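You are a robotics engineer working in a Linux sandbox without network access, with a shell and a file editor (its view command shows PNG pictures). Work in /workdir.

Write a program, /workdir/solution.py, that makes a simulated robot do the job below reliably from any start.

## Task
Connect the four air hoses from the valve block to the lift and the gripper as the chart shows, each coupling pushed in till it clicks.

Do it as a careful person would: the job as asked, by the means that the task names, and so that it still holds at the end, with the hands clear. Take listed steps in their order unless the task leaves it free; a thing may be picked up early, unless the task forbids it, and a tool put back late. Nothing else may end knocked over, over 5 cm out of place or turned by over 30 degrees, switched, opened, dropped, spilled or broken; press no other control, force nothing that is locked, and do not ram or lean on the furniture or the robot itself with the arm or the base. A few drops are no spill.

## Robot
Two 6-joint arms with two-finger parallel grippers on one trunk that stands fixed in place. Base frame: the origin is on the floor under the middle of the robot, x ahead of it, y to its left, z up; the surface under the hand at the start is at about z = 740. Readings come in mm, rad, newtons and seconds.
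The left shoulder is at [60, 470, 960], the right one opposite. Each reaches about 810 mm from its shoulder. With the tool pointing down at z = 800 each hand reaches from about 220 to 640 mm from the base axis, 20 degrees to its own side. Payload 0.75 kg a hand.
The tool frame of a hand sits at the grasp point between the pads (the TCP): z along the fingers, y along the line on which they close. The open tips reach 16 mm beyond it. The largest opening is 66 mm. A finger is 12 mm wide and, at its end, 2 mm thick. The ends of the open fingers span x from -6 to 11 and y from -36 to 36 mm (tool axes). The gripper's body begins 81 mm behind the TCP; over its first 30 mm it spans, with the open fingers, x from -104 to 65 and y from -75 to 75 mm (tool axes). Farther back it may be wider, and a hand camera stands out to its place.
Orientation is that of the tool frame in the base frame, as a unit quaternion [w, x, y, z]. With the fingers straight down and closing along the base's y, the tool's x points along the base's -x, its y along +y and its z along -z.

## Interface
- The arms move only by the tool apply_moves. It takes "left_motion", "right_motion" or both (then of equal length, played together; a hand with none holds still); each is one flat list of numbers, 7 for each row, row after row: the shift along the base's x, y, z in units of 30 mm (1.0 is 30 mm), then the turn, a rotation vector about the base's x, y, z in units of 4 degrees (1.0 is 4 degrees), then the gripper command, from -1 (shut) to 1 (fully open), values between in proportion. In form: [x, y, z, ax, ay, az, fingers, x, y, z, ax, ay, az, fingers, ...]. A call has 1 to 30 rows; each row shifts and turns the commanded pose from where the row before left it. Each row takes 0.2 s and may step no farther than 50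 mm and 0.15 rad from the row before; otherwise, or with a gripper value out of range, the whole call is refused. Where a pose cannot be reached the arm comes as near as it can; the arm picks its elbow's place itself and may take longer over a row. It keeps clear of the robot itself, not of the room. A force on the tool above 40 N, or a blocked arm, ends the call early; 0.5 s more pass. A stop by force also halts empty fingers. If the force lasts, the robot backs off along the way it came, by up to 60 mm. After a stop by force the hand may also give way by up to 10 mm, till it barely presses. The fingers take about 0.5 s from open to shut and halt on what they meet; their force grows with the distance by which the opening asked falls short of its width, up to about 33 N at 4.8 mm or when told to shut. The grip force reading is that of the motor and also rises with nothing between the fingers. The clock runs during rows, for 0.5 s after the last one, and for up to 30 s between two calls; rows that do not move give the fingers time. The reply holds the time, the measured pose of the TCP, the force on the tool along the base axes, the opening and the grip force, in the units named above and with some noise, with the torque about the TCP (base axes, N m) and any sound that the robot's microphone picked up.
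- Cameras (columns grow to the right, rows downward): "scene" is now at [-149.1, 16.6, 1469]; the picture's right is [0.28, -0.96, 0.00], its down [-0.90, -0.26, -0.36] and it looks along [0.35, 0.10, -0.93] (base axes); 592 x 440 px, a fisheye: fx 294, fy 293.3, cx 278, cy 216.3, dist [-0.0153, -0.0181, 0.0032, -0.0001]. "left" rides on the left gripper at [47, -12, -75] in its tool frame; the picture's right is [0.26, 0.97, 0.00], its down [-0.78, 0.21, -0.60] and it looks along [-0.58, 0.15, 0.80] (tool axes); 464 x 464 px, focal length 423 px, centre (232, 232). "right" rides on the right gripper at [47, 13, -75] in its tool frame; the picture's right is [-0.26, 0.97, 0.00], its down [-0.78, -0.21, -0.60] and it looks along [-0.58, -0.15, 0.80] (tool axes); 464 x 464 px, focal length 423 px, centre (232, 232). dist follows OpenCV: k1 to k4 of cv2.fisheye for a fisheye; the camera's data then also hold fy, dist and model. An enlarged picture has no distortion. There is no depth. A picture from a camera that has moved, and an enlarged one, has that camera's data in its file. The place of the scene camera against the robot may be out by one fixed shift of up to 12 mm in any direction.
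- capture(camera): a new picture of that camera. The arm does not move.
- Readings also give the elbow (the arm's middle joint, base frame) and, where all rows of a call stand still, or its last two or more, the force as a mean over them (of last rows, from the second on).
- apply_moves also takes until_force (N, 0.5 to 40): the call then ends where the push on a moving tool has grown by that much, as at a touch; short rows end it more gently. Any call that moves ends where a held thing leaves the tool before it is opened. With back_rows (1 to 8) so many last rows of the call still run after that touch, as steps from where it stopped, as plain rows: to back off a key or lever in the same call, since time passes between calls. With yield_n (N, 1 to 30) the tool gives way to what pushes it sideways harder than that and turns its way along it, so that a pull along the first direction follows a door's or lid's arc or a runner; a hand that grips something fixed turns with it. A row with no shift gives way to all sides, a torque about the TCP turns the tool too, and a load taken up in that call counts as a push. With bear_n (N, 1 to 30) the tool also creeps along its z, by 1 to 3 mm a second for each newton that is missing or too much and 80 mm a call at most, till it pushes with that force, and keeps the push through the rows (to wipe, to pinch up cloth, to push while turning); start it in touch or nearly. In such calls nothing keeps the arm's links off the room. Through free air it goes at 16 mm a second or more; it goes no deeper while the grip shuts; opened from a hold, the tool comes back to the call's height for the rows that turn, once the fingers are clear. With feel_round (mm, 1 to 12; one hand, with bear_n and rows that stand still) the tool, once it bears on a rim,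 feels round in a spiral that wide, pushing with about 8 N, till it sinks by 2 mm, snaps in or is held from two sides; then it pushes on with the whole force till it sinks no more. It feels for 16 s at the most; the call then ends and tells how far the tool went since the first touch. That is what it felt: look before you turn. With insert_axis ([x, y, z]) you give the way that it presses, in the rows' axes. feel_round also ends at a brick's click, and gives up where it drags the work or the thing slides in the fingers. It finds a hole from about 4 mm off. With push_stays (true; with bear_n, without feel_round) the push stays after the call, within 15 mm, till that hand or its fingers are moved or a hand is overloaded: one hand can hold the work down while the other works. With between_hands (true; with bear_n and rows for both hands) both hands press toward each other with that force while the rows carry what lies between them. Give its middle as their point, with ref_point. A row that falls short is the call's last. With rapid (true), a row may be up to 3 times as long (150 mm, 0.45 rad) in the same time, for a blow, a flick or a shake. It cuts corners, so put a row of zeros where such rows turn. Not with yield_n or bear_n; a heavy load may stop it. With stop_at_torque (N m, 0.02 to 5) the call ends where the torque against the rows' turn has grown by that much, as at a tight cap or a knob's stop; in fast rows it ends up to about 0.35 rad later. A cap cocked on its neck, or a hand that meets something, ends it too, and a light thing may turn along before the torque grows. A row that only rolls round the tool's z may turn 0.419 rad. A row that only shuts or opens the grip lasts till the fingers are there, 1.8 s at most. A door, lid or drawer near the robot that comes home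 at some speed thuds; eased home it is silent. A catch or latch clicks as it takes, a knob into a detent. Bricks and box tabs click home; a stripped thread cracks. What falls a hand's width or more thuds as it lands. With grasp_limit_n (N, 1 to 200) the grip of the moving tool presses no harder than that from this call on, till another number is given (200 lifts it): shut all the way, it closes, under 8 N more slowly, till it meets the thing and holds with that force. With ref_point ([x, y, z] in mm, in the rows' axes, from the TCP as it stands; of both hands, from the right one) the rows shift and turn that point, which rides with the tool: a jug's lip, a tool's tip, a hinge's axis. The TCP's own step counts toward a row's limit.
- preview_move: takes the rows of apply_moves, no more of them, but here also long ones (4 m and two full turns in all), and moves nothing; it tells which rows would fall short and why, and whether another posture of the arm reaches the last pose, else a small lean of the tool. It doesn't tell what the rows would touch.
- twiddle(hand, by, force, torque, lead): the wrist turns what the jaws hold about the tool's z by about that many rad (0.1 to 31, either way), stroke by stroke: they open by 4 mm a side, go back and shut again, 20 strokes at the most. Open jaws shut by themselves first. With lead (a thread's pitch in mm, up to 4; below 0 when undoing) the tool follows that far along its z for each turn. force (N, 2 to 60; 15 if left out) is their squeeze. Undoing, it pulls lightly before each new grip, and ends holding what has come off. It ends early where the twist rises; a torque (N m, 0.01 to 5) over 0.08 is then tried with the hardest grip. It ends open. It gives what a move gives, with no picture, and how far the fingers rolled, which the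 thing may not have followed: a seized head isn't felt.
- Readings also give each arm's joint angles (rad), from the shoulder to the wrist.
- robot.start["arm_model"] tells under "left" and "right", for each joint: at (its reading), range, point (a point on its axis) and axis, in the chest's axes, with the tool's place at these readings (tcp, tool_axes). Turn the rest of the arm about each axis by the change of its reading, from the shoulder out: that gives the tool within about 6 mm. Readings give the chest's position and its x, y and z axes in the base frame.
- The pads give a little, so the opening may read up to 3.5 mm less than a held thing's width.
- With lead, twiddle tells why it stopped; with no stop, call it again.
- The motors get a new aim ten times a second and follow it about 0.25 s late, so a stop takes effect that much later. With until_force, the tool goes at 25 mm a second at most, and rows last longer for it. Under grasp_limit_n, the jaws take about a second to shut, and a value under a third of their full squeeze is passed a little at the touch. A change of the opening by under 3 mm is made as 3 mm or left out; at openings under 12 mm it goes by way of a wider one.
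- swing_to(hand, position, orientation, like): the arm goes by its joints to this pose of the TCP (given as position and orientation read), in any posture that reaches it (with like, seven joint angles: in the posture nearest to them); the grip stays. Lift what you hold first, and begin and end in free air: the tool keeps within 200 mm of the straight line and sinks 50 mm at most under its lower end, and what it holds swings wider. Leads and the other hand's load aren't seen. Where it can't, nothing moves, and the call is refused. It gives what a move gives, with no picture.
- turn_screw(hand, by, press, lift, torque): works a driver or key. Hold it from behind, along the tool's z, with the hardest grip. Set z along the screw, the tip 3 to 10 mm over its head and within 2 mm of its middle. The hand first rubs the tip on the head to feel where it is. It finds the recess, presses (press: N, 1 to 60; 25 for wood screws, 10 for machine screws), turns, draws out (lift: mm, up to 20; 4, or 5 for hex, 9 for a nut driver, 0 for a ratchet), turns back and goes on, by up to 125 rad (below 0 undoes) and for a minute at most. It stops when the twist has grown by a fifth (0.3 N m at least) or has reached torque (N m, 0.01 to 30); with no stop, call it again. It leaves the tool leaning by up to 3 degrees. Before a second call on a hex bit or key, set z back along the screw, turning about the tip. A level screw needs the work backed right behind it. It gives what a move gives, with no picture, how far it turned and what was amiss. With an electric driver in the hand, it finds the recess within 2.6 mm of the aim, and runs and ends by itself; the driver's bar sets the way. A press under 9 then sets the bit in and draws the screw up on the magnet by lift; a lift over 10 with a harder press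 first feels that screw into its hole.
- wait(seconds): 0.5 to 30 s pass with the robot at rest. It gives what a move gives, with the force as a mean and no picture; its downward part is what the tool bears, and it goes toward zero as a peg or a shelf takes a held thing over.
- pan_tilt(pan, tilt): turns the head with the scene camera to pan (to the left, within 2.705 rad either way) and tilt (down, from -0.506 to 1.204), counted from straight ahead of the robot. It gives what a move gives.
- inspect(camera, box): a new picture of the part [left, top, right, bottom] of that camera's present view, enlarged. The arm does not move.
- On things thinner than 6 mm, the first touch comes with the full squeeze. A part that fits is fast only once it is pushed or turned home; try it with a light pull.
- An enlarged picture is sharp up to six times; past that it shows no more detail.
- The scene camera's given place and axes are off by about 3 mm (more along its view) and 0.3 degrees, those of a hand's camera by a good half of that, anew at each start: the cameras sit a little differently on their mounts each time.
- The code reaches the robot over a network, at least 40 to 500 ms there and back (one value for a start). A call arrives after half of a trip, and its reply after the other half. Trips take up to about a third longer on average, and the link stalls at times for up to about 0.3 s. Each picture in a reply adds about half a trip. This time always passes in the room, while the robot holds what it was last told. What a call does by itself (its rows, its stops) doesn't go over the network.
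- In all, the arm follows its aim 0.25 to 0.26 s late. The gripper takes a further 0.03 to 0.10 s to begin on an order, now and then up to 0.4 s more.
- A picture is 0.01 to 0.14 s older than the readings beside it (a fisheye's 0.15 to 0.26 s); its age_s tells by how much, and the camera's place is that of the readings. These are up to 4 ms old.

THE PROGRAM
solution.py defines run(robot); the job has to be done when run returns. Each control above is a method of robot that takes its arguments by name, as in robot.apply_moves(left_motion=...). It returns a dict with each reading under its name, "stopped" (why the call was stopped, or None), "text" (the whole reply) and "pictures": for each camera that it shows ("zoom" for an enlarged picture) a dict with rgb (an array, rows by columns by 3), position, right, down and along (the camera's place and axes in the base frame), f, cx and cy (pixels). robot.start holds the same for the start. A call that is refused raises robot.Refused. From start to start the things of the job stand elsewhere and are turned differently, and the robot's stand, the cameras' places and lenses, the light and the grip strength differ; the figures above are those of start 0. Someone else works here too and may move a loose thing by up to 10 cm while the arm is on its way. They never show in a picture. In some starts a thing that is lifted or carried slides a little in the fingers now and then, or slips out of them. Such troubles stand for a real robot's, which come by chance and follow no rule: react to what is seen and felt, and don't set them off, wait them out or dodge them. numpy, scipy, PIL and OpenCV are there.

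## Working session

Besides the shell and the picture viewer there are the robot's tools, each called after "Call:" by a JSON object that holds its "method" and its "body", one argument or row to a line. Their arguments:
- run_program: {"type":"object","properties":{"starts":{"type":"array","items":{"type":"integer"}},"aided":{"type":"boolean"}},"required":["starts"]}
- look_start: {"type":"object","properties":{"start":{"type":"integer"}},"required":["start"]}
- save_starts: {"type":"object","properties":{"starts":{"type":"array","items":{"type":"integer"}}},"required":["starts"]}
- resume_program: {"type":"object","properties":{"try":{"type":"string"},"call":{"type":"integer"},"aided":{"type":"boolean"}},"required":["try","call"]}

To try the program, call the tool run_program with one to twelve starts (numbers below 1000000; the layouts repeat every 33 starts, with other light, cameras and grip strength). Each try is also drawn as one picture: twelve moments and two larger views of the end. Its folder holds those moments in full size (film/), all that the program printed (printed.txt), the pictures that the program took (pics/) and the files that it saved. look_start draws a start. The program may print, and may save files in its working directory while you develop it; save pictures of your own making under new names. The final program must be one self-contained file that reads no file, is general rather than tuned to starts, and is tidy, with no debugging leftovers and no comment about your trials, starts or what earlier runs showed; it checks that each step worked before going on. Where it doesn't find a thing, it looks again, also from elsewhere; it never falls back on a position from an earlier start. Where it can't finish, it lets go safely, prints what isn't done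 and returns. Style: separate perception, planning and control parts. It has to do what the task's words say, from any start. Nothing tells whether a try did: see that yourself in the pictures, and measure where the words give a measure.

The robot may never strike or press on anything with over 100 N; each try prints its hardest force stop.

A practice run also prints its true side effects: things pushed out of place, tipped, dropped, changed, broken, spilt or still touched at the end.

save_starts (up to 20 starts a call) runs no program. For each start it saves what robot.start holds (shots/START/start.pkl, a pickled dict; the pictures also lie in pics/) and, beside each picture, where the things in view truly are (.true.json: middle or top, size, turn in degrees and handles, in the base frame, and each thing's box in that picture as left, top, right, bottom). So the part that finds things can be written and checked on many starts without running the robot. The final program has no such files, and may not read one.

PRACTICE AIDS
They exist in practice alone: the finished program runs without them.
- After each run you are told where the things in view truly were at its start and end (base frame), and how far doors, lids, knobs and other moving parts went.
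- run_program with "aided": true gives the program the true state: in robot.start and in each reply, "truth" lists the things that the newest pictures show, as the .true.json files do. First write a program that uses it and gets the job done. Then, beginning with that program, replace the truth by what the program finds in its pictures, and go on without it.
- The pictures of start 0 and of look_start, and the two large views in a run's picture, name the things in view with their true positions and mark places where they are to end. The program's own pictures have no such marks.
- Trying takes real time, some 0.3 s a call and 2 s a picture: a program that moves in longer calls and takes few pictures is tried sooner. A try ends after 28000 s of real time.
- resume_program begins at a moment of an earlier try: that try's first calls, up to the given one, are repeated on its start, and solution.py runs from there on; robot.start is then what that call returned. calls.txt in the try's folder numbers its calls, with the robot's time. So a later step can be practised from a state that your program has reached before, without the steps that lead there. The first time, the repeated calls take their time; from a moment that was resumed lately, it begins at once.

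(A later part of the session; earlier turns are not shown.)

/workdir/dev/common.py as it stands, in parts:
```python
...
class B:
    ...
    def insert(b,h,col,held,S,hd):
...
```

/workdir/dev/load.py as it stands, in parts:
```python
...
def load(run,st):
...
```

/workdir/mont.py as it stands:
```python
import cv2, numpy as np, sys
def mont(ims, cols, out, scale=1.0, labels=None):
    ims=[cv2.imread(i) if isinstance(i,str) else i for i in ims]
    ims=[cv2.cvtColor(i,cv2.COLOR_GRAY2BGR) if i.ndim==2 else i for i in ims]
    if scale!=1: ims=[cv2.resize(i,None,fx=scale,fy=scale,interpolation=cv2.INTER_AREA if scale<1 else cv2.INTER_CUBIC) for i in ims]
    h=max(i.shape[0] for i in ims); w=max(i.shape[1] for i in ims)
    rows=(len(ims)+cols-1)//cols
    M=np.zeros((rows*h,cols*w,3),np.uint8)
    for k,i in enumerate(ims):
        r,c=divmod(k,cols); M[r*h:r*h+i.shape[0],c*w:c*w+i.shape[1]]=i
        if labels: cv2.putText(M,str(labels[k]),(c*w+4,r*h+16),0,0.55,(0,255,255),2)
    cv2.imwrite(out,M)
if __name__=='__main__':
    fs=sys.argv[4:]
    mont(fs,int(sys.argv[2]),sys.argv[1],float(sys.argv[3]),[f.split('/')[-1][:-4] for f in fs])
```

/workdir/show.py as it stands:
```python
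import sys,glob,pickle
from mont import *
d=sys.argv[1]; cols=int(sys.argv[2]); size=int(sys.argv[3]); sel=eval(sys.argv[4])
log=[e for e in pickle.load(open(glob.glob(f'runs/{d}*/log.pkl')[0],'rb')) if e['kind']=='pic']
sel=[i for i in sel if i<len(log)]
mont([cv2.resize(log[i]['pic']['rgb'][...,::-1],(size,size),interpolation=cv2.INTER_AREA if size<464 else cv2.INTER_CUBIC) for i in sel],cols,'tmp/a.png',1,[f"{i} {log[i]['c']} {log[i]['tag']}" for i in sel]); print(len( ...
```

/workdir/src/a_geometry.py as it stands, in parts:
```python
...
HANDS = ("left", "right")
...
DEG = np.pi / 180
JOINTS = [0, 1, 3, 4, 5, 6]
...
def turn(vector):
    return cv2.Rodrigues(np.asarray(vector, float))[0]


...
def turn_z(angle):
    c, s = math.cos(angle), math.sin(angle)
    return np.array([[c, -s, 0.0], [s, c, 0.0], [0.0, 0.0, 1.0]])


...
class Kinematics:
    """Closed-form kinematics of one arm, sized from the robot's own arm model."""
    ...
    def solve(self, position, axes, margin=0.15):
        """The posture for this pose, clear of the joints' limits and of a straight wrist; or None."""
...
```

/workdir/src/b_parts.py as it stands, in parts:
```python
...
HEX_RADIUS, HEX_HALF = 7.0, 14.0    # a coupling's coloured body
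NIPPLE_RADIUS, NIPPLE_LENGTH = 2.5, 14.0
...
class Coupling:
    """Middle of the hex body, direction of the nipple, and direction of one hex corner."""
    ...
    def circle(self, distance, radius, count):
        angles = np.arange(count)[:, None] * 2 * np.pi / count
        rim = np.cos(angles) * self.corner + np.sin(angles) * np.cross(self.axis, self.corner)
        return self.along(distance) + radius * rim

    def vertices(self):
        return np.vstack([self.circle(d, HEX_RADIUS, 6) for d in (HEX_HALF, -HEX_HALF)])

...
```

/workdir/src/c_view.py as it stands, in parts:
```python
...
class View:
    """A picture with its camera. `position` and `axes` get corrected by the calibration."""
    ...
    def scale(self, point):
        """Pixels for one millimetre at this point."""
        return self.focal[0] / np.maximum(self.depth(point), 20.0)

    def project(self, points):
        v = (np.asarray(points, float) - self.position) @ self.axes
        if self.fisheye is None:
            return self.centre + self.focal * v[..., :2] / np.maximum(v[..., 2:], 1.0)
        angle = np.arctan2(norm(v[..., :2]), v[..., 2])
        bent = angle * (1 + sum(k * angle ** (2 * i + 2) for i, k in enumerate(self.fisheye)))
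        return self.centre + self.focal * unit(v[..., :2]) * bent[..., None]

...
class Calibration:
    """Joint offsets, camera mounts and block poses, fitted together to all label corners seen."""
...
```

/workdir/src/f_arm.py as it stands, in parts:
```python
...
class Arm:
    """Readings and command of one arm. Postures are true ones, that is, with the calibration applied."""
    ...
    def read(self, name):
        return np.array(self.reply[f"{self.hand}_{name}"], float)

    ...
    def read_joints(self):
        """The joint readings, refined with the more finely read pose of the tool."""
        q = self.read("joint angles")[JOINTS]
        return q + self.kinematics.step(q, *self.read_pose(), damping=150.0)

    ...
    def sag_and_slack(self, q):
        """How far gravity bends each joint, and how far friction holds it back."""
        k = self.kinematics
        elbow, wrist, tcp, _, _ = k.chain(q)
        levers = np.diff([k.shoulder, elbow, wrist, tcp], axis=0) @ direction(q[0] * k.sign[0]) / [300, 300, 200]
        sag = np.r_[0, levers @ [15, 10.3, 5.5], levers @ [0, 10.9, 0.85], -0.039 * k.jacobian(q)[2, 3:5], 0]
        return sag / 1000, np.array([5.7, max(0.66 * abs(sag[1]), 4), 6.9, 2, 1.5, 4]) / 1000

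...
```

```bash
cd /workdir; du -sh runs/020_start0; ls runs/020_start0; head -90 runs/020_start0/trace.txt | cut -c1-210
```

```text
2.1G	runs/020_start0
calls.txt
film
film.png
log.pkl
pics
printed.txt
solution.py
trace.txt
  11    9.2 p6 calibrate  left
  23   41.5 p11 calibrate  right
  35   73.1 p16 connect  green
  35   73.1 p16 pick_up 
  43   82.2 p22    look_for  right [ 260.9 -267.5  746.4] 240 ((0 -25) (40 0) (-40 0) (0 10) (80 -5) (-80 -5) (0 -48)) -> ((V20 V21) (C[ 259.  -269.   745.6][-0.99  0.15  0.02] C[ 266.5 -217.9  746. ][-0.99  0.
  43   82.2 p22 take  G(r in[-0.02  0.   -1.  ] t35 f1 o32 c3.3) C[ 259.  -269.   745.6][-0.99  0.15  0.02] (V20 V21)
  48   95.2 p23     settle 2 miss[ 0.1  0.7 -0.7] trim[ 0.2  0.2  1.9 -1.9 -1.  -0.3] way[ 1.  1.  1.  1. -1. -1.]
  50   99.5 p23    grip  right 0 -> 12.60 miss[-0.4 -1.3  1.4]
  51  103.8 p23 take_other_end  right
  57  125.2 p26    wait_for_rest  [330.  -70.  954.4] -> None 
  61  136.9 p28    look_for  left [330.  -70.  954.4] 200 ((-25 45) (25 45) (0 25) (-50 40) (50 40)) -> ((V26 V27) (C[332.8 -70.4 963.6][-0.05 -0.01 -1.  ])) 
  61  136.9 p28 take  G(l in[ 0.71 -0.71 -0.03] t35 f1 o32 c4.2) C[332.8 -70.4 963.6][-0.05 -0.01 -1.  ] (V26 V27)
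  67  148.4 p29     settle 3 miss[-0.8 -0.3 -0.1] trim[ 4.1  0.9 -1.4 -7.5 10.5  8.4] way[-1.  1. -1.  1. -1. -1.]
  69  152.5 p29    grip  left 0 -> 11.00 miss[-1.  -0.1 -1.4]
  69  152.5 p29 SETBACK the fingers didn't close on the coupling's body
  69  152.5 p29 recover 
  70  153.4 p29 let_go  left
  71  154.9 p29    grip  left 26.00 -> 26.00 miss[ 0.1 -0.4  0.3]
  76  167.5 p29 take_other_end  right
  82  182.0 p32    wait_for_rest  [330.  -70.  954.4] -> None 
  86  193.7 p34    look_for  left [330.  -70.  954.4] 200 ((-25 45) (25 45) (0 25) (-50 40) (50 40)) -> ((V32 V33) (C[331.7 -70.8 961.5][-0.05 -0.01 -1.  ])) 
  86  193.7 p34 take  G(l in[ 0.71 -0.71 -0.02] t35 f1 o32 c4.2) C[331.7 -70.8 961.5][-0.05 -0.01 -1.  ] (V32 V33)
  95  212.1 p35     settle 6 miss[ 0.1 -0.5  0.5] trim[ 1.3  0.9  2.2 -8.   3.3 11.1] way[-1.  1. -1.  1. -1. -1.]
  97  216.2 p35    grip  left 0 -> 11.00 miss[ 0.1  1.3 -1.8]
  97  216.2 p35 SETBACK the fingers didn't close on the coupling's body
  97  216.2 p35 recover 
  98  217.1 p35 let_go  left
  99  218.6 p35    grip  left 26.00 -> 26.00 miss[-0.   0.3  0. ]
 104  231.2 p35 take_other_end  right
 110  245.6 p38    wait_for_rest  [330.  -70.  954.4] -> None 
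 114  257.2 p40    look_for  left [330.  -70.  954.4] 200 ((-25 45) (25 45) (0 25) (-50 40) (50 40)) -> ((V38 V39) (C[332.3 -72.3 961.8][-0.04 -0.02 -1.  ])) 
 114  257.2 p40 take  G(l in[ 0.71 -0.71 -0.02] t35 f1 o32 c4.3) C[332.3 -72.3 961.8][-0.04 -0.02 -1.  ] (V38 V39)
 123  275.5 p41     settle 6 miss[-0.1  0.4 -0.1] trim[  0.9  -0.1   5.7 -13.1   2.1  12.2] way[-1.  1. -1.  1. -1. -1.]
 125  279.9 p41    grip  left 0 -> 11.00 miss[-0.2  0.  -1.4]
 125  279.9 p41 SETBACK the fingers didn't close on the coupling's body
 125  279.9 p41 recover 
 126  280.8 p41 let_go  left
 127  282.3 p41    grip  left 26.00 -> 26.00 miss[-0.3 -0.2 -0.3]
 132  294.9 p41 take_other_end  right
 138  309.5 p44    wait_for_rest  [330.  -70.  954.4] -> None 
 142  321.1 p46    look_for  left [330.  -70.  954.4] 200 ((-25 45) (25 45) (0 25) (-50 40) (50 40)) -> ((V44 V45) (C[332.  -70.8 962.9][-0.05 -0.01 -1.  ])) 
 142  321.1 p46 take  G(l in[ 0.71 -0.71 -0.03] t35 f1 o32 c4.2) C[332.  -70.8 962.9][-0.05 -0.01 -1.  ] (V44 V45)
 151  339.7 p47     settle 6 miss[ 0.1  0.1 -2.1] trim[ 2.3 -2.5  2.1 -1.4  5.1  0.3] way[-1.  1. -1.  1. -1. -1.]
 153  343.8 p47    grip  left 0 -> 11.00 miss[ 1.4 -1.1  1.8]
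 153  343.8 p47 SETBACK the fingers didn't close on the coupling's body
 153  343.8 p47 recover 
 154  344.7 p47 let_go  left
 155  346.2 p47    grip  left 26.00 -> 26.00 miss[-0.3 -0.7  0.4]
 160  359.3 p47 take_other_end  right
 166  374.0 p50    wait_for_rest  [330.  -70.  954.4] -> None 
 170  385.7 p52    look_for  left [330.  -70.  954.4] 200 ((-25 45) (25 45) (0 25) (-50 40) (50 40)) -> ((V50 V51) (C[331.8 -72.6 961.6][-0.04 -0.01 -1.  ])) 
 170  385.7 p52 take  G(l in[ 0.71 -0.71 -0.02] t35 f1 o32 c4.2) C[331.8 -72.6 961.6][-0.04 -0.01 -1.  ] (V50 V51)
 174  392.7 p53     settle 1 miss[ 0.  -0.7  0.3] trim[0. 0. 0. 0. 0. 0.] way[-1.  1. -1.  1. -1. -1.]
 176  396.8 p53    grip  left 0 -> 11.00 miss[ 0.3 -0.4  0.5]
 176  396.8 p53 SETBACK the fingers didn't close on the coupling's body
 176  396.8 p53 recover 
 177  397.7 p53 let_go  left
 178  399.2 p53    grip  left 26.00 -> 26.00 miss[-0.3  0.2 -0.1]
 183  411.8 p53 take_other_end  right
 189  426.3 p56    wait_for_rest  [330.  -70.  954.4] -> None 
 193  437.9 p58    look_for  left [330.  -70.  954.4] 200 ((-25 45) (25 45) (0 25) (-50 40) (50 40)) -> ((V56 V57) (C[331.2 -70.4 961.5][-0.05 -0.01 -1.  ])) 
 193  437.9 p58 take  G(l in[ 0.71 -0.71 -0.03] t35 f1 o32 c4.2) C[331.2 -70.4 961.5][-0.05 -0.01 -1.  ] (V56 V57)
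 200  451.7 p59     settle 4 miss[ 0.1 -0.5 -0.1] trim[ 1.5 -1.4  1.1 -7.1  5.1  9.1] way[-1.  1. -1.  1. -1. -1.]
 202  456.1 p59    grip  left 0 -> 11.00 miss[ 0.8 -1.1  0.2]
 202  456.1 p59 SETBACK the fingers didn't close on the coupling's body
 202  456.1 p59 recover 
 203  457.0 p59 let_go  left
 204  458.4 p59    grip  left 26.00 -> 26.00 miss[-0.  -0.1 -0. ]
 209  471.0 p59 take_other_end  right
 215  485.4 p62    wait_for_rest  [330.  -70.  954.4] -> None 
 219  497.1 p64    look_for  left [330.  -70.  954.4] 200 ((-25 45) (25 45) (0 25) (-50 40) (50 40)) -> ((V62 V63) (C[330.  -71.6 961.4][-0.04 -0.01 -1.  ])) 
 219  497.1 p64 take  G(l in[ 0.71 -0.71 -0.02] t35 f1 o32 c4.2) C[330.  -71.6 961.4][-0.04 -0.01 -1.  ] (V62 V63)
 224  506.2 p65     settle 2 miss[-0.2 -0.1  0.7] trim[-0.  -0.6  0.4 -6.1  2.9  6.9] way[-1.  1. -1.  1. -1. -1.]
 226  510.4 p65    grip  left 0 -> 11.00 miss[1.2 0.2 1.4]
 226  510.4 p65 SETBACK the fingers didn't close on the coupling's body
 226  510.4 p65 recover 
 227  511.3 p65 let_go  left
 228  512.8 p65    grip  left 26.00 -> 26.00 miss[-0.1 -0.9  0.6]
 233  525.4 p65 take_other_end  right
 239  539.9 p68    wait_for_rest  [330.  -70.  954.4] -> None 
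 243  551.5 p70    look_for  left [330.  -70.  954.4] 200 ((-25 45) (25 45) (0 25) (-50 40) (50 40)) -> ((V68 V69) (C[331.2 -71.4 960.8][-0.05 -0.01 -1.  ])) 
 243  551.5 p70 take  G(l in[ 0.71 -0.71 -0.02] t35 f1 o32 c4.2) C[331.2 -71.4 960.8][-0.05 -0.01 -1.  ] (V68 V69)
 248  560.7 p71     settle 2 miss[-0.2 -0.  -0.3] trim[-2.6 -0.8  2.6  1.7 -1.9 -1. ] way[-1.  1. -1.  1. -1. -1.]
 250  564.8 p71    grip  left 0 -> 11.00 miss[ 0.5 -0.6 -1. ]
 250  564.8 p71 SETBACK the fingers didn't close on the coupling's body
 250  564.8 p71 recover 
 251  565.7 p71 let_go  left
 252  567.2 p71    grip  left 26.00 -> 26.00 miss[0.5 0.2 0.2]
 257  580.2 p71 take_other_end  right
 263  594.6 p74    wait_for_rest  [330.  -70.  954.4] -> None 
```

```bash
cd /workdir; f=runs/020_start0/trace.txt; grep -n "connect\|plug \|push_home\|lay_down" $f | head -40 | cut -c1-120; grep SETBACK $f | cut -d' ' -f1- | sed 's/.*SETBACK//' | sort | uniq -c; grep '!' $f | sed 's/.*!//' | cut -c1-100| sort | uniq -c; n=$(grep -n "plug " $f | head -1 | cut -d: -f1); sed -n "$((n-6)),$((n+32))p" $f | sed 's/((.*-48))//' | cut -c1-170
```

```text
3:  35   73.1 p16 connect  green
147: 402  910.1 p109 plug  left (lift 0) -1.36
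156: 416  941.0 p111   push_home ('lift', 0) False
165: 429  963.8 p113   push_home ('lift', 0) False
174: 443  988.6 p115   push_home ('lift', 0) False
183: 454 1006.9 p117   push_home ('lift', 0) False
197: 470 1033.1 p119   push_home ('lift', 0) True
201: 474 1042.5 p120 plug  right (valve 1) 1.30
224: 501 1089.3 p122   push_home ('valve', 1) False
233: 513 1109.4 p124   push_home ('valve', 1) False
242: 527 1134.3 p126   push_home ('valve', 1) False
251: 542 1161.3 p128   push_home ('valve', 1) False
260: 557 1188.1 p130   push_home ('valve', 1) False
269: 572 1215.0 p132   push_home ('valve', 1) False
278: 583 1232.9 p134   push_home ('valve', 1) False
283: 589 1242.2 p135 lay_down  right 
394: 793 1703.4 p225 connect  blue
827:1753 3616.4 p681 connect  yellow
1063:2331 5031.7 p826 lay_down  left
1067:2337 5054.9 p826 connect  red
1500:3177 6860.4 p1210 connect  green
1936:4023 8750.1 p1597 connect  blue
2369:4983 10673.2 p2053 connect  yellow
2384:5023 10765.3 p2071 plug  right (lift 1) 1.55
2393:5039 10800.2 p2073   push_home ('lift', 1) False
2402:5054 10827.4 p2075   push_home ('lift', 1) False
2418:5075 10863.9 p2077   push_home ('lift', 1) True
2422:5080 10876.9 p2078 plug  left (valve 0) -1.18
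2431:5096 10911.0 p2080   push_home ('valve', 0) False
2440:5110 10936.0 p2082   push_home ('valve', 0) False
2449:5122 10956.7 p2084   push_home ('valve', 0) False
2458:5137 10983.9 p2086   push_home ('valve', 0) False
2467:5150 11006.4 p2088   push_home ('valve', 0) False
2476:5161 11024.6 p2090   push_home ('valve', 0) False
2485:5176 11051.9 p2092   push_home ('valve', 0) False
2490:5182 11061.3 p2093 lay_down  left 
2873:5909 12497.0 p2435 connect  red
    145  no coupling lies within reach
      2  the coupling won't go into its socket
     36  the fingers didn't close on the coupling's body
      2  heard: snap
 389  888.2 p106    look_for  left [330.  -70.  954.4] 200 ((-25 45) (25 45) (0 25) (-50 40) (50 40)) -> ((V104 V105) (C[343.  -81.7 960.5][-0.04 -0.   -1.  ])) 
 389  888.2 p106 take  G(l in[ 0.71 -0.71 -0.03] t35 f1 o32 c4.3) C[343.  -81.7 960.5][-0.04 -0.   -1.  ] (V104 V105)
 397  904.3 p107     settle 5 miss[ 0.3 -0.1  0.9] trim[-0.9  0.6 -0.6 -2.4  0.3 -0.4] way[-1.  1. -1.  1.  1. -1.]
 399  908.5 p107    grip  left 0 -> 12.00 miss[ 0.9  0.7 -0.4]
 401  910.1 p108    check_hold  left -> C[ 2.6  0.4 12.4][ 0.82 -0.    0.58] tilt35.2 along3.6 tip[25.5  0.4 28.6]
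 402  910.1 p109    check_hold  right -> C[ 1.3 -0.4 14.2][0.8 0.  0.6] tilt36.6 along3.6 tip[23.8 -0.3 30.8]
 402  910.1 p109 plug  left (lift 0) -1.36
 406  922.9 p110    check_hold  left -> C[ 3.5 -0.6  9.9][ 0.81 -0.    0.58] tilt35.6 along4.4 tip[26.3 -0.6 26.1]
 407  922.9 p111    find_socket V110 [343.2 157.6 795.7] -> None 
 410  930.3 p111     settle 3 miss[0.3 0.1 0.7] trim[ 3.4  2.1 -1.4  1.9 -1.4 -3.5] way[-1.  1. -1.  1.  1. -1.]
 412  935.1 p111     bear 4 d[ 1.3 -1.7 -0.7] rot[-0.3 -0.2 -0.3] F[-3.  3.  8.] gap12.0 clk0 T[341.0, 159.0, 821.0] 3
 413  936.6 p111     bear 8 d[ 1.7 -1.9 -0.5] rot[-0.3 -0.3 -0.1] F[-2.  1. 11.] gap12.0 clk0 T[341.0, 159.0, 821.0] 3
 414  938.1 p111     bear 0 d[ 1.1 -1.8 -0.5] rot[-0.2  0.1 -0.1] F[ 1. -0. -0.] gap12.0 clk0 T[341.0, 159.0, 821.0] 2
 415  939.5 p111     bear -5 d[ 1.5 -4.   4.7] rot[-1.  -0.2 -0.2] F[ 3. -1. -0.] gap12.0 clk0 T[341.0, 157.0, 826.0] 3
 416  941.0 p111     bear 0 d[ 1.3 -2.   3. ] rot[-0.2 -0.2 -0.1] F[ 1. -1. -0.] gap12.0 clk0 T[341.0, 159.0, 824.0] 2
 416  941.0 p111   push_home ('lift', 0) False
 418  943.4 p112    check_hold  left -> C[ 4.  -1.   7.9][ 0.8 -0.   0.6] tilt36.7 along5.2 tip[26.5 -1.  24.7]
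 419  943.4 p113    find_socket V112 [343.2 157.6 795.7] -> None 
 423  953.1 p113     settle 4 miss[-0.4  0.2  0. ] trim[ 4.3  2.5 -4.3  4.1 -5.7  0.7] way[-1.  1. -1.  1.  1. -1.]
 425  957.9 p113     bear 4 d[ 3.4 -2.1  0.1] rot[-0.6 -0.4  0.1] F[ 1. -1.  5.] gap11.0 clk0 T[344.0, 154.0, 820.0] 2
 426  959.4 p113     bear 8 d[ 3.3 -2.   0.1] rot[-0.2 -0.4  0. ] F[-0. -2.  7.] gap11.0 clk0 T[344.0, 154.0, 820.0] 2
 427  960.8 p113     bear 0 d[ 2.4 -1.7  0.1] rot[-0.2 -0.  -0. ] F[ 1. -1.  0.] gap11.0 clk0 T[344.0, 155.0, 820.0] 2
 428  962.3 p113     bear -5 d[ 2.3 -4.   5.7] rot[-1.  -0.4 -0.5] F[ 2. -2. -0.] gap11.0 clk0 T[343.0, 152.0, 826.0] 2
 429  963.8 p113     bear 0 d[ 0.1 -1.1  2.6] rot[ 0.   0.5 -0.4] F[ 1. -1. -0.] gap11.0 clk0 T[342.0, 155.0, 823.0] 3
 429  963.8 p113   push_home ('lift', 0) False
 431  966.0 p114    check_hold  left -> C[ 1.9 -0.6 13.1][ 0.82 -0.    0.58] tilt35.2 along3.8 tip[24.8 -0.6 29.3]
 432  966.0 p115    find_socket V114 [343.2 157.6 795.7] -> None 
 437  978.1 p115     settle 5 miss[ 0.6  0.1 -0.2] trim[ 5.5  3.  -3.5 11.3 -2.9 -9.1] way[-1.  1. -1.  1.  1. -1.]
 439  982.8 p115     bear 4 d[ 2.9 -1.6 -1.2] rot[-0.6 -0.4 -0.1] F[-1.  1.  6.] gap11.0 clk0 T[342.0, 165.0, 820.0] 1
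 440  984.3 p115     bear 8 d[ 3.1 -1.5 -1.2] rot[-0.3 -0.6  0.2] F[-0.  0. 10.] gap11.0 clk0 T[342.0, 165.0, 821.0] 1
 441  985.7 p115     bear 0 d[ 0.9 -0.5 -1. ] rot[-0.2  0.2 -0.3] F[ 0. -0.  0.] gap11.0 clk0 T[340.0, 166.0, 821.0] 1
 442  987.2 p115     bear -5 d[ 1.7 -2.4  3.6] rot[-0.8  0.1 -0.2] F[ 1. -0.  0.] gap11.0 clk0 T[340.0, 164.0, 825.0] 0
 443  988.6 p115     bear 0 d[ 1.2 -0.7  1.9] rot[-0.1  0.1 -0.3] F[ 2. -1.  0.] gap11.0 clk0 T[340.0, 165.0, 824.0] 1
 443  988.6 p115   push_home ('lift', 0) False
 445  990.9 p116    check_hold  left -> C[ 1.8 -0.3 13.4][ 0.83 -0.    0.56] tilt34.2 along3.6 tip[25.  -0.3 29.2]
 446  990.9 p117    find_socket V116 [343.2 157.6 795.7] -> None 
 448  996.2 p117     settle 2 miss[ 0.5 -0.5  0.1] trim[ 2.1  2.  -6.5  0.2 -4.7  3. ] way[-1.  1. -1.  1.  1. -1.]
 450 1001.0 p117     bear 4 d[ 3.3 -1.2 -1.4] rot[-0.5 -0.2  0.1] F[-2.  1.  6.] gap11.0 clk0 T[344.0, 163.0, 821.0] 0
 451 1002.4 p117     bear 8 d[ 3.4 -1.2 -1.4] rot[-0.1 -0.3  0.1] F[-3.  2. 11.] gap11.0 clk0 T[344.0, 163.0, 820.0] 0
```

```bash
cd /workdir; f=runs/020_start0/trace.txt; sed -n "186,224p;283,292p;394,402p" $f | sed 's/((0 -25.*-48))//' | cut -c1-150
cat > tmp/t.py <<'E'
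import pickle
log=pickle.load(open('/workdir/runs/020_start0/log.pkl','rb'))
k=-1; out=[]
for e in log:
    if e['kind']=='pic':
        k+=1; e['idx']=k
    if e['n']<900 or 5000<e['n']<5260 or 1753<e['n']<1830 or 2337<e['n']<2380: out.append(e)
pickle.dump(out,open('/workdir/runs/020_start0/log.pkl','wb'))
E
python3 tmp/t.py; rm -rf runs/020_start0/pics; du -sh runs/020_start0
```

```text
 460 1016.6 p119     settle 3 miss[-0.2 -0.1 -0.6] trim[ 4.   2.3 -1.1 10.5 -2.1 -6.7] way[-1.  1. -1.  1.  1. -1.]
 462 1021.3 p119     bear 4 d[ 1.8 -1.6 -4.2] rot[-0.1 -0.4 -0.1] F[-2. -1.  4.] gap11.0 clk0 T[339.0, 162.0, 818.0] 1
 463 1022.8 p119     bear 8 d[ 1.6 -1.2 -4.9] rot[ 0.2 -0.3 -0.1] F[-1. -3.  7.] gap11.0 clk0 T[339.0, 162.0, 817.0] 0
 464 1024.2 p119     bear 11 d[ 1.4 -1.2 -7.9] rot[ 0.7 -0.1 -0.1] F[-0. -3.  7.] gap11.0 clk0 T[339.0, 162.0, 814.0] 1
 465 1025.7 p119     bear 14 d[  1.7  -1.3 -10.6] rot[ 0.6 -0.2 -0.3] F[-3.  2. 18.] gap11.0 clk0 T[339.0, 162.0, 812.0] 1
 466 1027.2 p119    ! heard: snap
 466 1027.2 p119     bear 16 d[  1.8  -1.2 -14.3] rot[ 1.  -0.  -0.1] F[-1. -2. 14.] gap11.0 clk1 T[339.0, 162.0, 808.0] 1
 467 1028.6 p119     bear 9 d[  2.1  -1.6 -14.4] rot[ 0.4 -0.4 -0.3] F[-4.  3. 15.] gap11.0 clk1 T[339.0, 162.0, 807.0] 0
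 468 1030.1 p119     bear 0 d[  1.8  -1.6 -14.3] rot[ 0.3 -0.2 -0.4] F[ 3. -3.  0.] gap11.0 clk1 T[339.0, 162.0, 808.0] 0
 469 1031.6 p119     bear -5 d[  1.6  -1.5 -14.3] rot[ 0.2  0.1 -0. ] F[ 6. -5. -5.] gap11.0 clk1 T[339.0, 162.0, 808.0] 0
 470 1033.1 p119     bear 0 d[  1.7  -1.5 -13.9] rot[ 0.1 -0.2 -0.3] F[ 2. -3. -0.] gap11.0 clk1 T[339.0, 162.0, 808.0] 0
 470 1033.1 p119   push_home ('lift', 0) True
 470 1033.1 p119 let_go  left
 471 1034.5 p119    grip  left 26.00 -> 26.00 miss[-0.4 -0.4  0.9]
 474 1042.5 p120    check_hold  right -> C[ 1.6 -0.3 14.7][0.79 0.   0.61] tilt37.5 along3.1 tip[23.8 -0.3 31.8]
 474 1042.5 p120 plug  right (valve 1) 1.30
 477 1050.3 p121    check_hold  right -> C[ 0.9  0.1 14.7][0.79 0.   0.61] tilt37.9 along3.7 tip[23.   0.1 31.9]
 478 1050.3 p122    find_socket V121 [487.   29.9 795.7] -> [486.2  26.8 798.1] [-0.8 -3.2  2.4]
 481 1057.8 p122     settle 3 miss[ 0.1  0.2 -0.1] trim[-0.7  0.4 -1.3  1.9  0.3  1.4] way[ 1.  1. -1.  1. -1. -1.]
 483 1062.6 p122     bear 4 d[-0.6  1.3 -3.8] rot[ 0.3 -0.2  0. ] F[2. 2. 3.] gap10.8 clk1 T[482.0, 32.0, 821.0] 4
 484 1064.0 p122     bear 8 d[-0.5  1.3 -3.9] rot[ 0.4 -0.3  0.1] F[-3. -2.  9.] gap10.8 clk1 T[481.0, 32.0, 821.0] 4
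 485 1065.6 p122     bear 11 d[-0.4  1.4 -3.9] rot[ 0.4 -0.1 -0. ] F[-2. -4. 13.] gap10.8 clk1 T[482.0, 32.0, 821.0] 4
 486 1067.0 p122     bear 14 d[-0.4  1.3 -4. ] rot[ 0.  -0.1  0.1] F[-2. -2. 14.] gap10.8 clk1 T[482.0, 32.0, 821.0] 4
 487 1068.5 p122     bear 16 d[-0.1  1.8 -4. ] rot[ 0.3 -0.2  0. ] F[-3. -3. 17.] gap10.8 clk1 T[482.0, 32.0, 821.0] 5
 488 1070.0 p122     bear 18 d[-0.2  1.8 -4. ] rot[ 0.2 -0.1  0. ] F[-3. -3. 18.] gap10.8 clk1 T[482.0, 32.0, 821.0] 5
 489 1071.5 p122     bear 20 d[ 0.2  1.9 -4. ] rot[ 0.2 -0.3  0.1] F[-2. -3. 21.] gap10.8 clk1 T[482.0, 32.0, 821.0] 5
 490 1072.9 p122     bear 20 d[ 0.4  2.6 -4.2] rot[-0.4 -0.5 -0. ] F[-1. -3. 20.] gap10.8 clk1 T[482.0, 32.0, 821.0] 4
 491 1074.4 p122     bear 20 d[ 0.1  2.2 -3.9] rot[ 0.2 -0.7 -0.3] F[-0.  1. 17.] gap10.8 clk1 T[483.0, 33.0, 821.0] 6
 492 1075.8 p122     bear 20 d[-0.   2.4 -4. ] rot[ 0.5 -0.1 -0.1] F[ 0.  0. 19.] gap10.8 clk1 T[482.0, 34.0, 821.0] 7
 493 1077.3 p122     bear 20 d[ 0.6  2.6 -4.1] rot[-0.4 -0.  -0.2] F[ 1. -0. 20.] gap10.8 clk1 T[481.0, 33.0, 821.0] 6
 494 1078.8 p122     bear 23 d[ 0.5  2.6 -4.5] rot[ 0.  -0.5 -0.2] F[ 1. -0. 20.] gap10.8 clk1 T[482.0, 32.0, 821.0] 4
 495 1080.3 p122     bear 23 d[-0.1  1.7 -4.3] rot[ 0.  -0.9 -0.4] F[-1.  1. 20.] gap10.8 clk1 T[482.0, 32.0, 821.0] 5
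 496 1081.7 p122     bear 23 d[-0.2  1.5 -4.3] rot[ 0.3 -0.  -0.1] F[-0. -0. 22.] gap10.8 clk1 T[482.0, 33.0, 821.0] 6
 497 1083.2 p122     bear 23 d[ 0.3  2.3 -4.6] rot[-0.5  0.  -0. ] F[ 1. -0. 24.] gap10.8 clk1 T[481.0, 33.0, 821.0] 5
 498 1084.7 p122     bear 9 d[-0.8  1.7 -4.3] rot[ 0.3 -0.3 -0.2] F[-1. -0.  9.] gap10.8 clk1 T[481.0, 32.0, 821.0] 5
 499 1086.2 p122     bear 0 d[-2.4  1.9 -4. ] rot[0.1 0.2 0.2] F[ 3.  3. -1.] gap10.8 clk1 T[480.0, 32.0, 821.0] 5
 500 1087.7 p122     bear -5 d[ 0.1  3.6 10.2] rot[ 1.1 -0.4 -0.1] F[ 4.  4. -3.] gap10.8 clk1 T[482.0, 34.0, 835.0] 4
 501 1089.3 p122     bear 0 d[-2.7 -0.2  5.8] rot[-0.3  0.4  0.1] F[ 0.  1. -3.] gap10.8 clk1 T[480.0, 30.0, 831.0] 6
 501 1089.3 p122   push_home ('valve', 1) False
 589 1242.2 p135 lay_down  right 
 592 1255.5 p135 let_go  right
 593 1257.0 p135    grip  right 26.00 -> 26.00 miss[-2.   6.8  3.1]
 594 1261.4 p135 pick_up 
 601 1274.0 p140    look_for  left [380.4 170.7 746.4] 240  -> ((V139) ()) 
 602 1279.0 p140    look_for  right [415.8 -42.6 746.4] 240  -> (() ()) 
 602 1279.0 p140    look_for  left [490.5  68.7 739.4] 240  -> (() ()) 
 602 1279.0 p140    look_for  left [449.1 111.4 739.4] 240  -> (() ()) 
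 604 1283.7 p141    look_for  left [240.  500.  739.4] 240  -> ((V140) ()) 
 606 1287.5 p142    look_for  left [240.  300.  739.4] 240  -> ((V141) ()) 
 793 1703.4 p225 connect  blue
 793 1703.4 p225 pick_up 
 799 1709.8 p230    look_for  left [382.2 268.7 746.4] 240  -> ((V229) ()) 
 801 1711.9 p231    look_for  left [390.4 217.4 746.4] 240  -> ((V230) ()) 
 801 1711.9 p231    look_for  left [566.7 269.5 739.4] 240  -> (() ()) 
 805 1719.1 p233    look_for  left [240.  500.  739.4] 240  -> ((V231 V232) ()) 
 807 1723.1 p234    look_for  left [240.  300.  739.4] 240  -> ((V233) ()) 
 809 1726.4 p235    look_for  left [240.  100.  739.4] 240  -> ((V234) ()) 
 812 1737.3 p236    look_for  right [ 240.  -100.   739.4] 240  -> ((V235) ()) 
1.3G	runs/020_start0Traceback (most recent call last):
  File "/workdir/tmp/t.py", line 2, in <module>
    log=pickle.load(open('/workdir/runs/020_start0/log.pkl','rb'))
EOFError: Ran out of input
```

```bash
cd /workdir; free -g | head -2; cat > tmp/t.py <<'E'
import pickle
u=pickle._Unpickler(open('/workdir/runs/020_start0/log.pkl','rb'))
try: log=u.load()
except Exception as e: print(type(e)); log=u.memo[0]
print(len(log))
k=-1; out=[]
for e in log:
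    if e['kind']=='pic':
        k+=1; e['idx']=k
    if e['n']<900 or 1753<e['n']<1830 or 2337<e['n']<2380: out.append(e)
pickle.dump(out,open('/workdir/runs/020_start0/log2.pkl','wb')); print(len(out))
E
python3 tmp/t.py && mv runs/020_start0/log2.pkl runs/020_start0/log.pkl; du -sh runs/020_start0; python3 show.py 020 5 370 "[22,28,107,108,109,110,111,112,120,121,139,229,230,231,233]"
```

```text
               total        used        free      shared  buff/cache   available
Mem:               3           0           3           0           0           3
<class 'EOFError'>
4000
1017
249M	runs/020_start0
322
```

View /workdir/tmp/a.png

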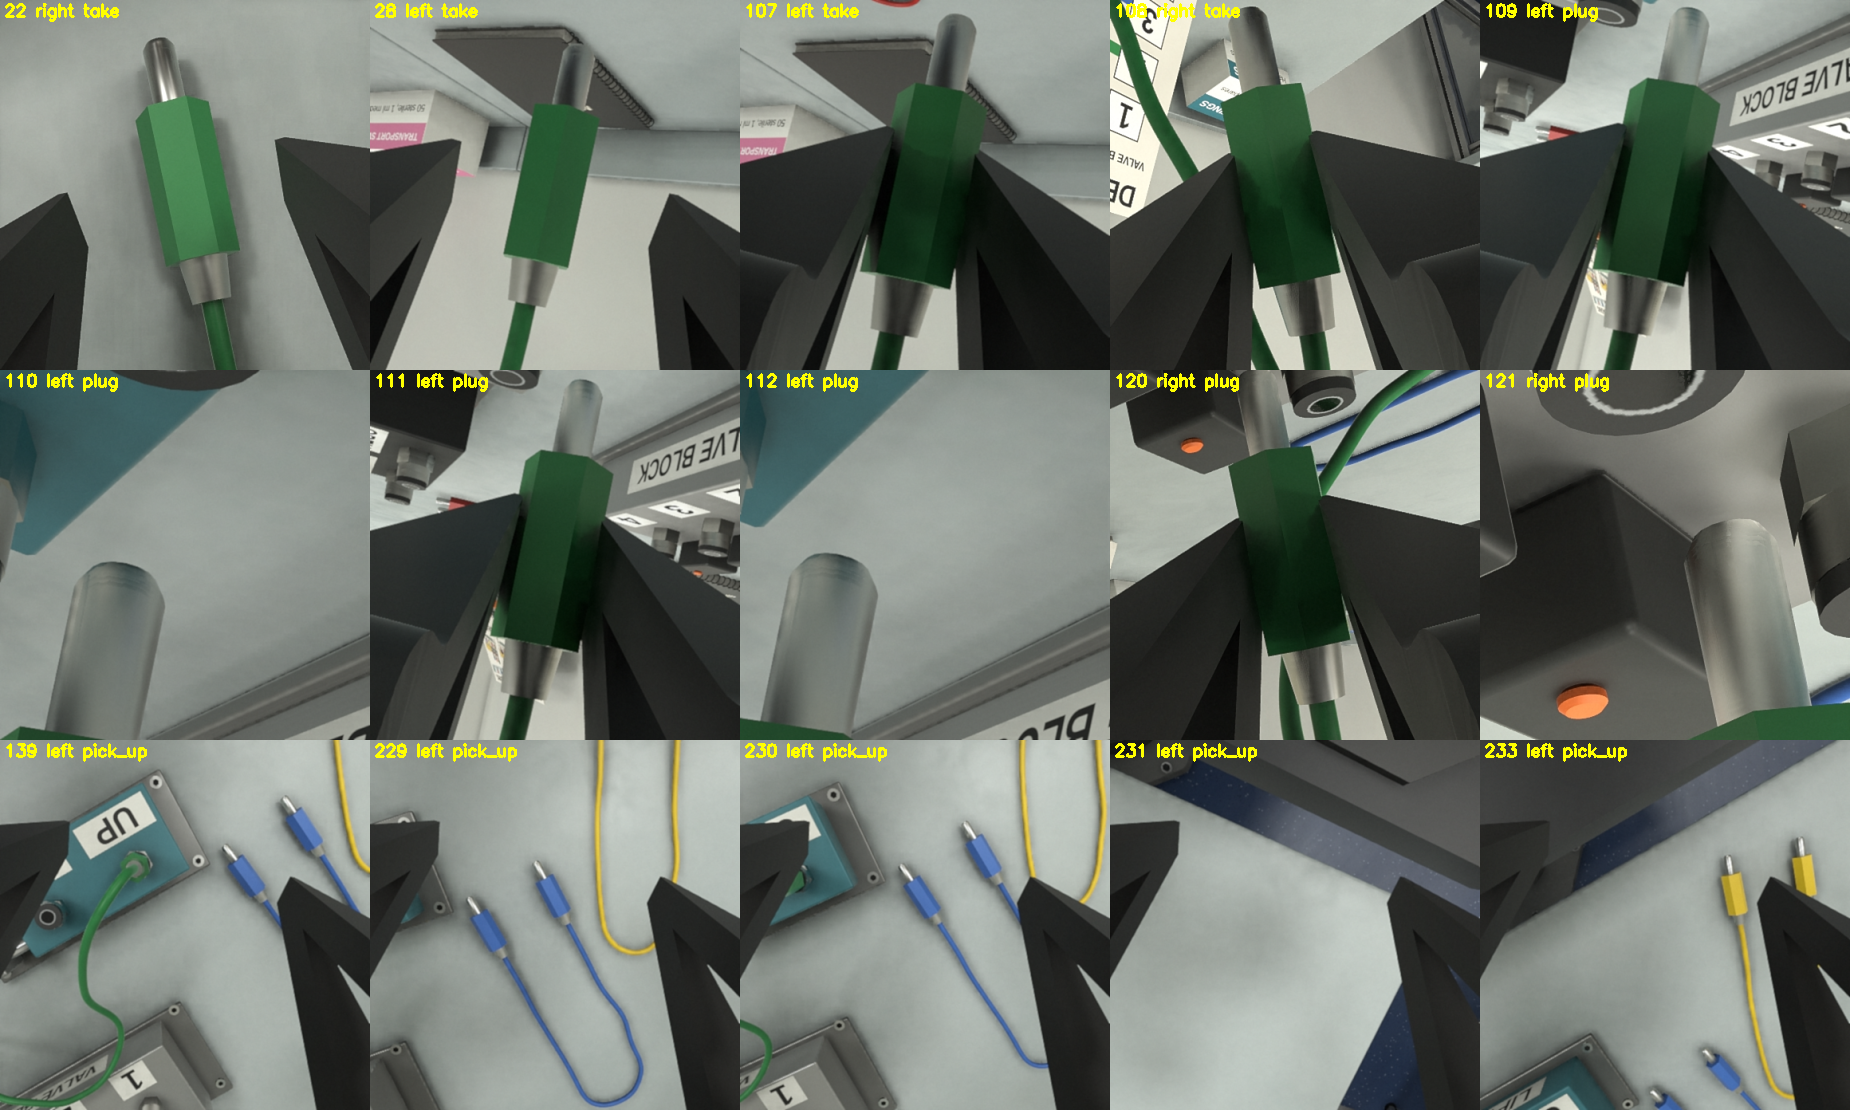

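```bash
cd /workdir; cat > dev/load.py <<'E'
import glob,pickle,sys
sys.path.insert(0,'/workdir')
from mont import mont
exec(''.join(open(f).read() for f in sorted(glob.glob('/workdir/src/*.py'))))
np.set_printoptions(precision=2, suppress=True, linewidth=200)
S0=pickle.load(open('/workdir/shots/0/start.pkl','rb'))
kin={h:Kinematics(S0['arm_model'][h],np.array([0,0,960.])) for h in HANDS}
def load(run,st):
    log=pickle.load(open(f'/workdir/runs/{run:03d}_start{st}/log.pkl','rb')); V={}
    for e in log:
        if e['kind']=='pic':
            v=View(e['c'],e['pic']); v.position,v.axes=e['pose']; v.e=e; V[e.get('idx',len(V))]=v
    return V,log
def bgr(v): return np.ascontiguousarray(v.rgb[...,::-1])
def draw(im,v,c,k=1,col=(255,0,255),o=(0,0)):
    f=lambda X:np.int32(((v.project(X)+.5-o)*k-.5)*16)
    cv2.polylines(im,[cv2.convexHull(f(c.vertices()))],True,col,1,cv2.LINE_AA,4)
    cv2.polylines(im,[cv2.convexHull(f(np.vstack([c.circle(HEX_HALF,NIPPLE_RADIUS,16),c.circle(HEX_HALF+NIPPLE_LENGTH,NIPPLE_RADIUS,16)])))],True,(255,255,0),1,cv2.LINE_AA,4)
    return im
def crop(v,c,size=300,mm=75,others=()):
    u=v.project(c.middle+3*c.axis); r=mm/2*v.scale(c.middle); o=u-r; k=size/2/r
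    im=cv2.warpAffine(bgr(v),np.array([[k,0,(.5-o[0])*k-.5],[0,k,(.5-o[1])*k-.5]]),(size,size),flags=cv2.INTER_CUBIC); draw(im,v,c,k,o=o)
    for x in others: draw(im,v,x,k,(0,255,0),o)
    return im
def truec(t):
    h=(t['yaw']+90)*DEG; a=-turn_z(h)[:,0]
    return Coupling(np.array(t['centre'])-3.5*a,a)
def quat(q): return Rotation.from_quat(np.roll(q,-1)).as_matrix()
def commands(log):
    cmd={}
    for e in log:
        if e['kind']=='swing_to': cmd[e['kw']['hand']]=(np.array(e['kw']['position']),quat(e['kw']['orientation']))
        if e['kind']=='apply_moves':
            for h in HANDS:
                if h+'_motion' in e['kw']:
                    Q=[]
                    for r in np.reshape(e['kw'][h+'_motion'],(-1,7)):
                        cmd[h]=(cmd[h][0]+30*r[:3],turn(r[3:6]*4*DEG)@cmd[h][1]); Q.append(kin[h].solve(*cmd[h],-9))
                    yield e,h,Q
E
cat > tmp/t.py <<'E'
exec(open('dev/load.py').read())
V,log=load(20,0); cal=Calibration(kin); A={h:Arm(h,cal,S0) for h in HANDS}
R=[];k=0
for e,h,Q in commands(log):
    a=A[h]; a.reply=e['r']; q=a.read_joints(); raw=a.read('joint angles')[JOINTS]
    sag,sl=a.sag_and_slack(q)
    if 405<e['n']<425 or 456<e['n']<462 or 476<e['n']<484 or 87<e['n']<97:
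        way=np.sign(Q[-1]-Q[max(len(Q)-6,0)])
        print(e['n'],h[0],len(Q),(1000*(raw-Q[-1])).round(1),(1000*(q-Q[-1]-sag+way*sl)).round(1),way.astype(int),a.read('position'),round(q[4],2))
E
python3 tmp/t.py
```

```text
88 l 6 [ 5.7  9.6 13.2  7.4  5.6 -2.2] [-1.   2.9 -4.7  6.7  2.1 -5.7] [-1  1 -1  1 -1 -1] [322.5 -35.7 976.6] 0.46
90 l 8 [ 1.9  5.6 25.3 -1.9 -9.3  4.5] [ -3.8  -1.4   8.   -1.7 -14.6   1.6] [-1  1 -1  1 -1 -1] [329.  -43.9 970.8] 0.49
91 l 8 [ 5.8  6.6 19.5 -3.  -1.9  2.6] [-0.5 -0.7  1.7 -3.  -6.7 -1.2] [-1  1 -1  1 -1 -1] [328.1 -45.2 973.4] 0.51
92 l 8 [ 5.9  3.8 18.9 -0.4 -1.2  2.8] [ 0.  -4.3  1.3 -1.4 -5.8 -1.2] [-1  1 -1  1 -1 -1] [328.1 -44.4 974.3] 0.5
93 l 8 [ 2.7  9.  12.9  5.5  3.3 -4.5] [-2.4  2.1 -4.7  5.7 -1.8 -8.3] [-1  1 -1  1 -1 -1] [330.  -44.5 970.5] 0.51
94 l 8 [ 5.   6.6 15.   8.8  1.7 -9.6] [ -1.2  -1.3  -2.    9.4  -3.1 -12.9] [-1  1 -1  1 -1 -1] [327.6 -44.1 972.5] 0.5
95 l 8 [  3.6   6.7  16.1   8.1  -2.5 -11.6] [ -2.2  -1.3  -2.    8.1  -7.3 -14.9] [-1  1 -1  1 -1 -1] [328.7 -44.7 972.5] 0.5
96 l 10 [ 3.   6.5 23.1  3.  -2.8 -0.6] [-2.2 -2.2  5.1  2.4 -4.8 -4.8] [-1  1 -1  1  1 -1] [338.9 -53.8 965.1] 0.5
408 l 8 [  2.8   5.2  13.6 -10.7  -3.1   9. ] [-3.7 -0.5  1.5 -6.   4.   5.3] [-1  1 -1  1  1 -1] [344.7 162.5 845.4] 0.75
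409 l 8 [ 2.1  2.8 13.9 -5.2 -7.1  7.6] [-3.6 -2.6  1.4 -1.2  1.3  3.3] [-1  1 -1  1  1 -1] [346.  161.6 846.1] 0.75
410 l 8 [  1.4   1.1  14.  -10.   -8.6   5.1] [-3.4 -4.8  0.9 -5.3 -0.6  1.4] [-1  1 -1  1  1 -1] [345.2 161.2 846.1] 0.75
411 l 13 [ 1.4 -5.6 13.2 -6.3 -0.3  7. ] [ -4.  -10.4   0.7  -2.    6.9   3.1] [-1  1 -1  1  1 -1] [346.5 160.1 838.8] 0.77
412 l 4 [ 1.4  3.4  1.3 -6.7 10.6  6.4] [  7.  -22.5   3.4  -6.4  15.1  10.4] [ 1 -1  1 -1 -1  1] [346.6 159.8 838.8] 0.76
413 l 4 [ 3.4 -2.1 -2.5  4.4 19.2  1. ] [-2.8 -7.9  0.1  4.9 24.   5.2] [-1  1  1 -1 -1  1] [346.9 159.6 839. ] 0.76
414 l 4 [-1.5 16.6  6.2 -3.5 -0.3 -2.4] [ 3.9 -9.4 -5.6  0.8  7.   2.1] [ 1 -1 -1  1  1  1] [346.5 159.6 839. ] 0.76
415 l 4 [-7.2 25.2  4.5 -4.5 -0.7 -4. ] [-1.9 -0.7  6.7 -0.2  6.4  0.4] [ 1 -1  1  1  1  1] [346.7 158.  844.2] 0.77
416 l 4 [ -1.5  22.7   5.4   3.6   1.4 -12.4] [-6.8 -3.4 -6.2  4.2  5.7 -8.4] [-1 -1 -1 -1 -1  1] [346.4 159.4 842.5] 0.75
417 l 8 [ 6.8 18.  -0.9 -7.1 -6.7  5.8] [ 1.  -7.5  0.4 -6.4 -1.6 10.3] [-1 -1  1 -1 -1  1] [344.2 161.  857.5] 0.73
420 l 8 [  2.4   3.7  10.4 -12.   -2.6  10.7] [-3.1 -1.9 -1.8 -7.4  4.4  7.1] [-1  1 -1  1  1 -1] [346.6 156.8 846. ] 0.72
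421 l 8 [ -0.    4.2  12.1 -15.7  -4.2  16. ] [ -5.2  -1.1   0.6 -11.4   3.5  12.3] [-1  1 -1  1  1 -1] [345.6 158.1 843.6] 0.72
422 l 8 [ 1.7  2.6 17.7 -6.1 -1.2 -0.7] [-4.2 -2.8  5.5 -1.7  6.7 -4.3] [-1  1 -1  1  1 -1] [345.2 157.1 844.9] 0.72
423 l 8 [  3.1   0.2  16.7 -13.1  -5.8   7. ] [-2.8 -4.9  4.4 -8.3  1.6  3.1] [-1  1 -1  1  1 -1] [345.7 156.8 844.6] 0.71
424 l 13 [  0.1  -4.7  10.5 -11.9   1.2  10.8] [  5.4 -10.   -2.8  -7.2   9.4   7.4] [ 1  1 -1  1  1 -1] [349.7 155.  838.8] 0.73
458 l 8 [  2.8   5.4   9.5 -15.6  -7.6  10.2] [ -3.9   0.1  -2.1 -11.8   0.    5.9] [-1  1 -1  1  1 -1] [343.1 166.1 846.3] 0.79
459 l 8 [  0.7   1.5  13.9 -15.7  -4.7  10.6] [ -4.2  -2.9   1.7 -10.9   2.9   7.4] [-1  1 -1  1  1 -1] [341.9 165.5 847.2] 0.79
460 l 8 [  1.8   6.1  12.6 -12.1  -4.6  11.9] [-3.9  0.4  1.1 -7.6  3.9  8.4] [-1  1 -1  1  1 -1] [342.7 165.1 845.9] 0.79
461 l 13 [ -0.2   3.2   5.4 -15.8  -0.7  13.2] [ -5.4  -1.7  -5.6 -12.2   6.4   9.2] [-1  1 -1  1  1 -1] [345.3 163.9 837.5] 0.81
479 r 8 [-2.4  7.1 21.3  7.3 -5.6 -9.2] [  3.1  -1.9   4.3  12.6  -6.6 -13.1] [ 1  1 -1  1 -1 -1] [490.4  13.6 847.8] 0.48
480 r 8 [ -4.9   8.7  16.3 -11.7   2.    5.4] [ 0.2 -0.1  0.4 -6.   1.5  2.1] [ 1  1 -1  1 -1 -1] [491.   11.7 846.5] 0.49
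481 r 8 [ -3.7   8.7  17.5 -11.7  -3.9   8.4] [ 2.2 -0.5  0.8 -6.4 -4.   4.7] [ 1  1 -1  1 -1 -1] [491.1  13.  847.3] 0.48
482 r 13 [-3.7  6.  15.5  0.3 -4.3 -0.6] [-3.1 -2.5 13.7  5.6 -4.4 -4.3] [ 0  1  1  1 -1 -1] [491.8  13.9 838.7] 0.47
483 r 4 [ -3.7   1.6  14.5  16.1  -3.  -16. ] [ -8.2  -7.   10.7  17.5  -0.6 -12. ] [-1  1  1 -1  1  1] [490.6  13.8 837.5] 0.47
```

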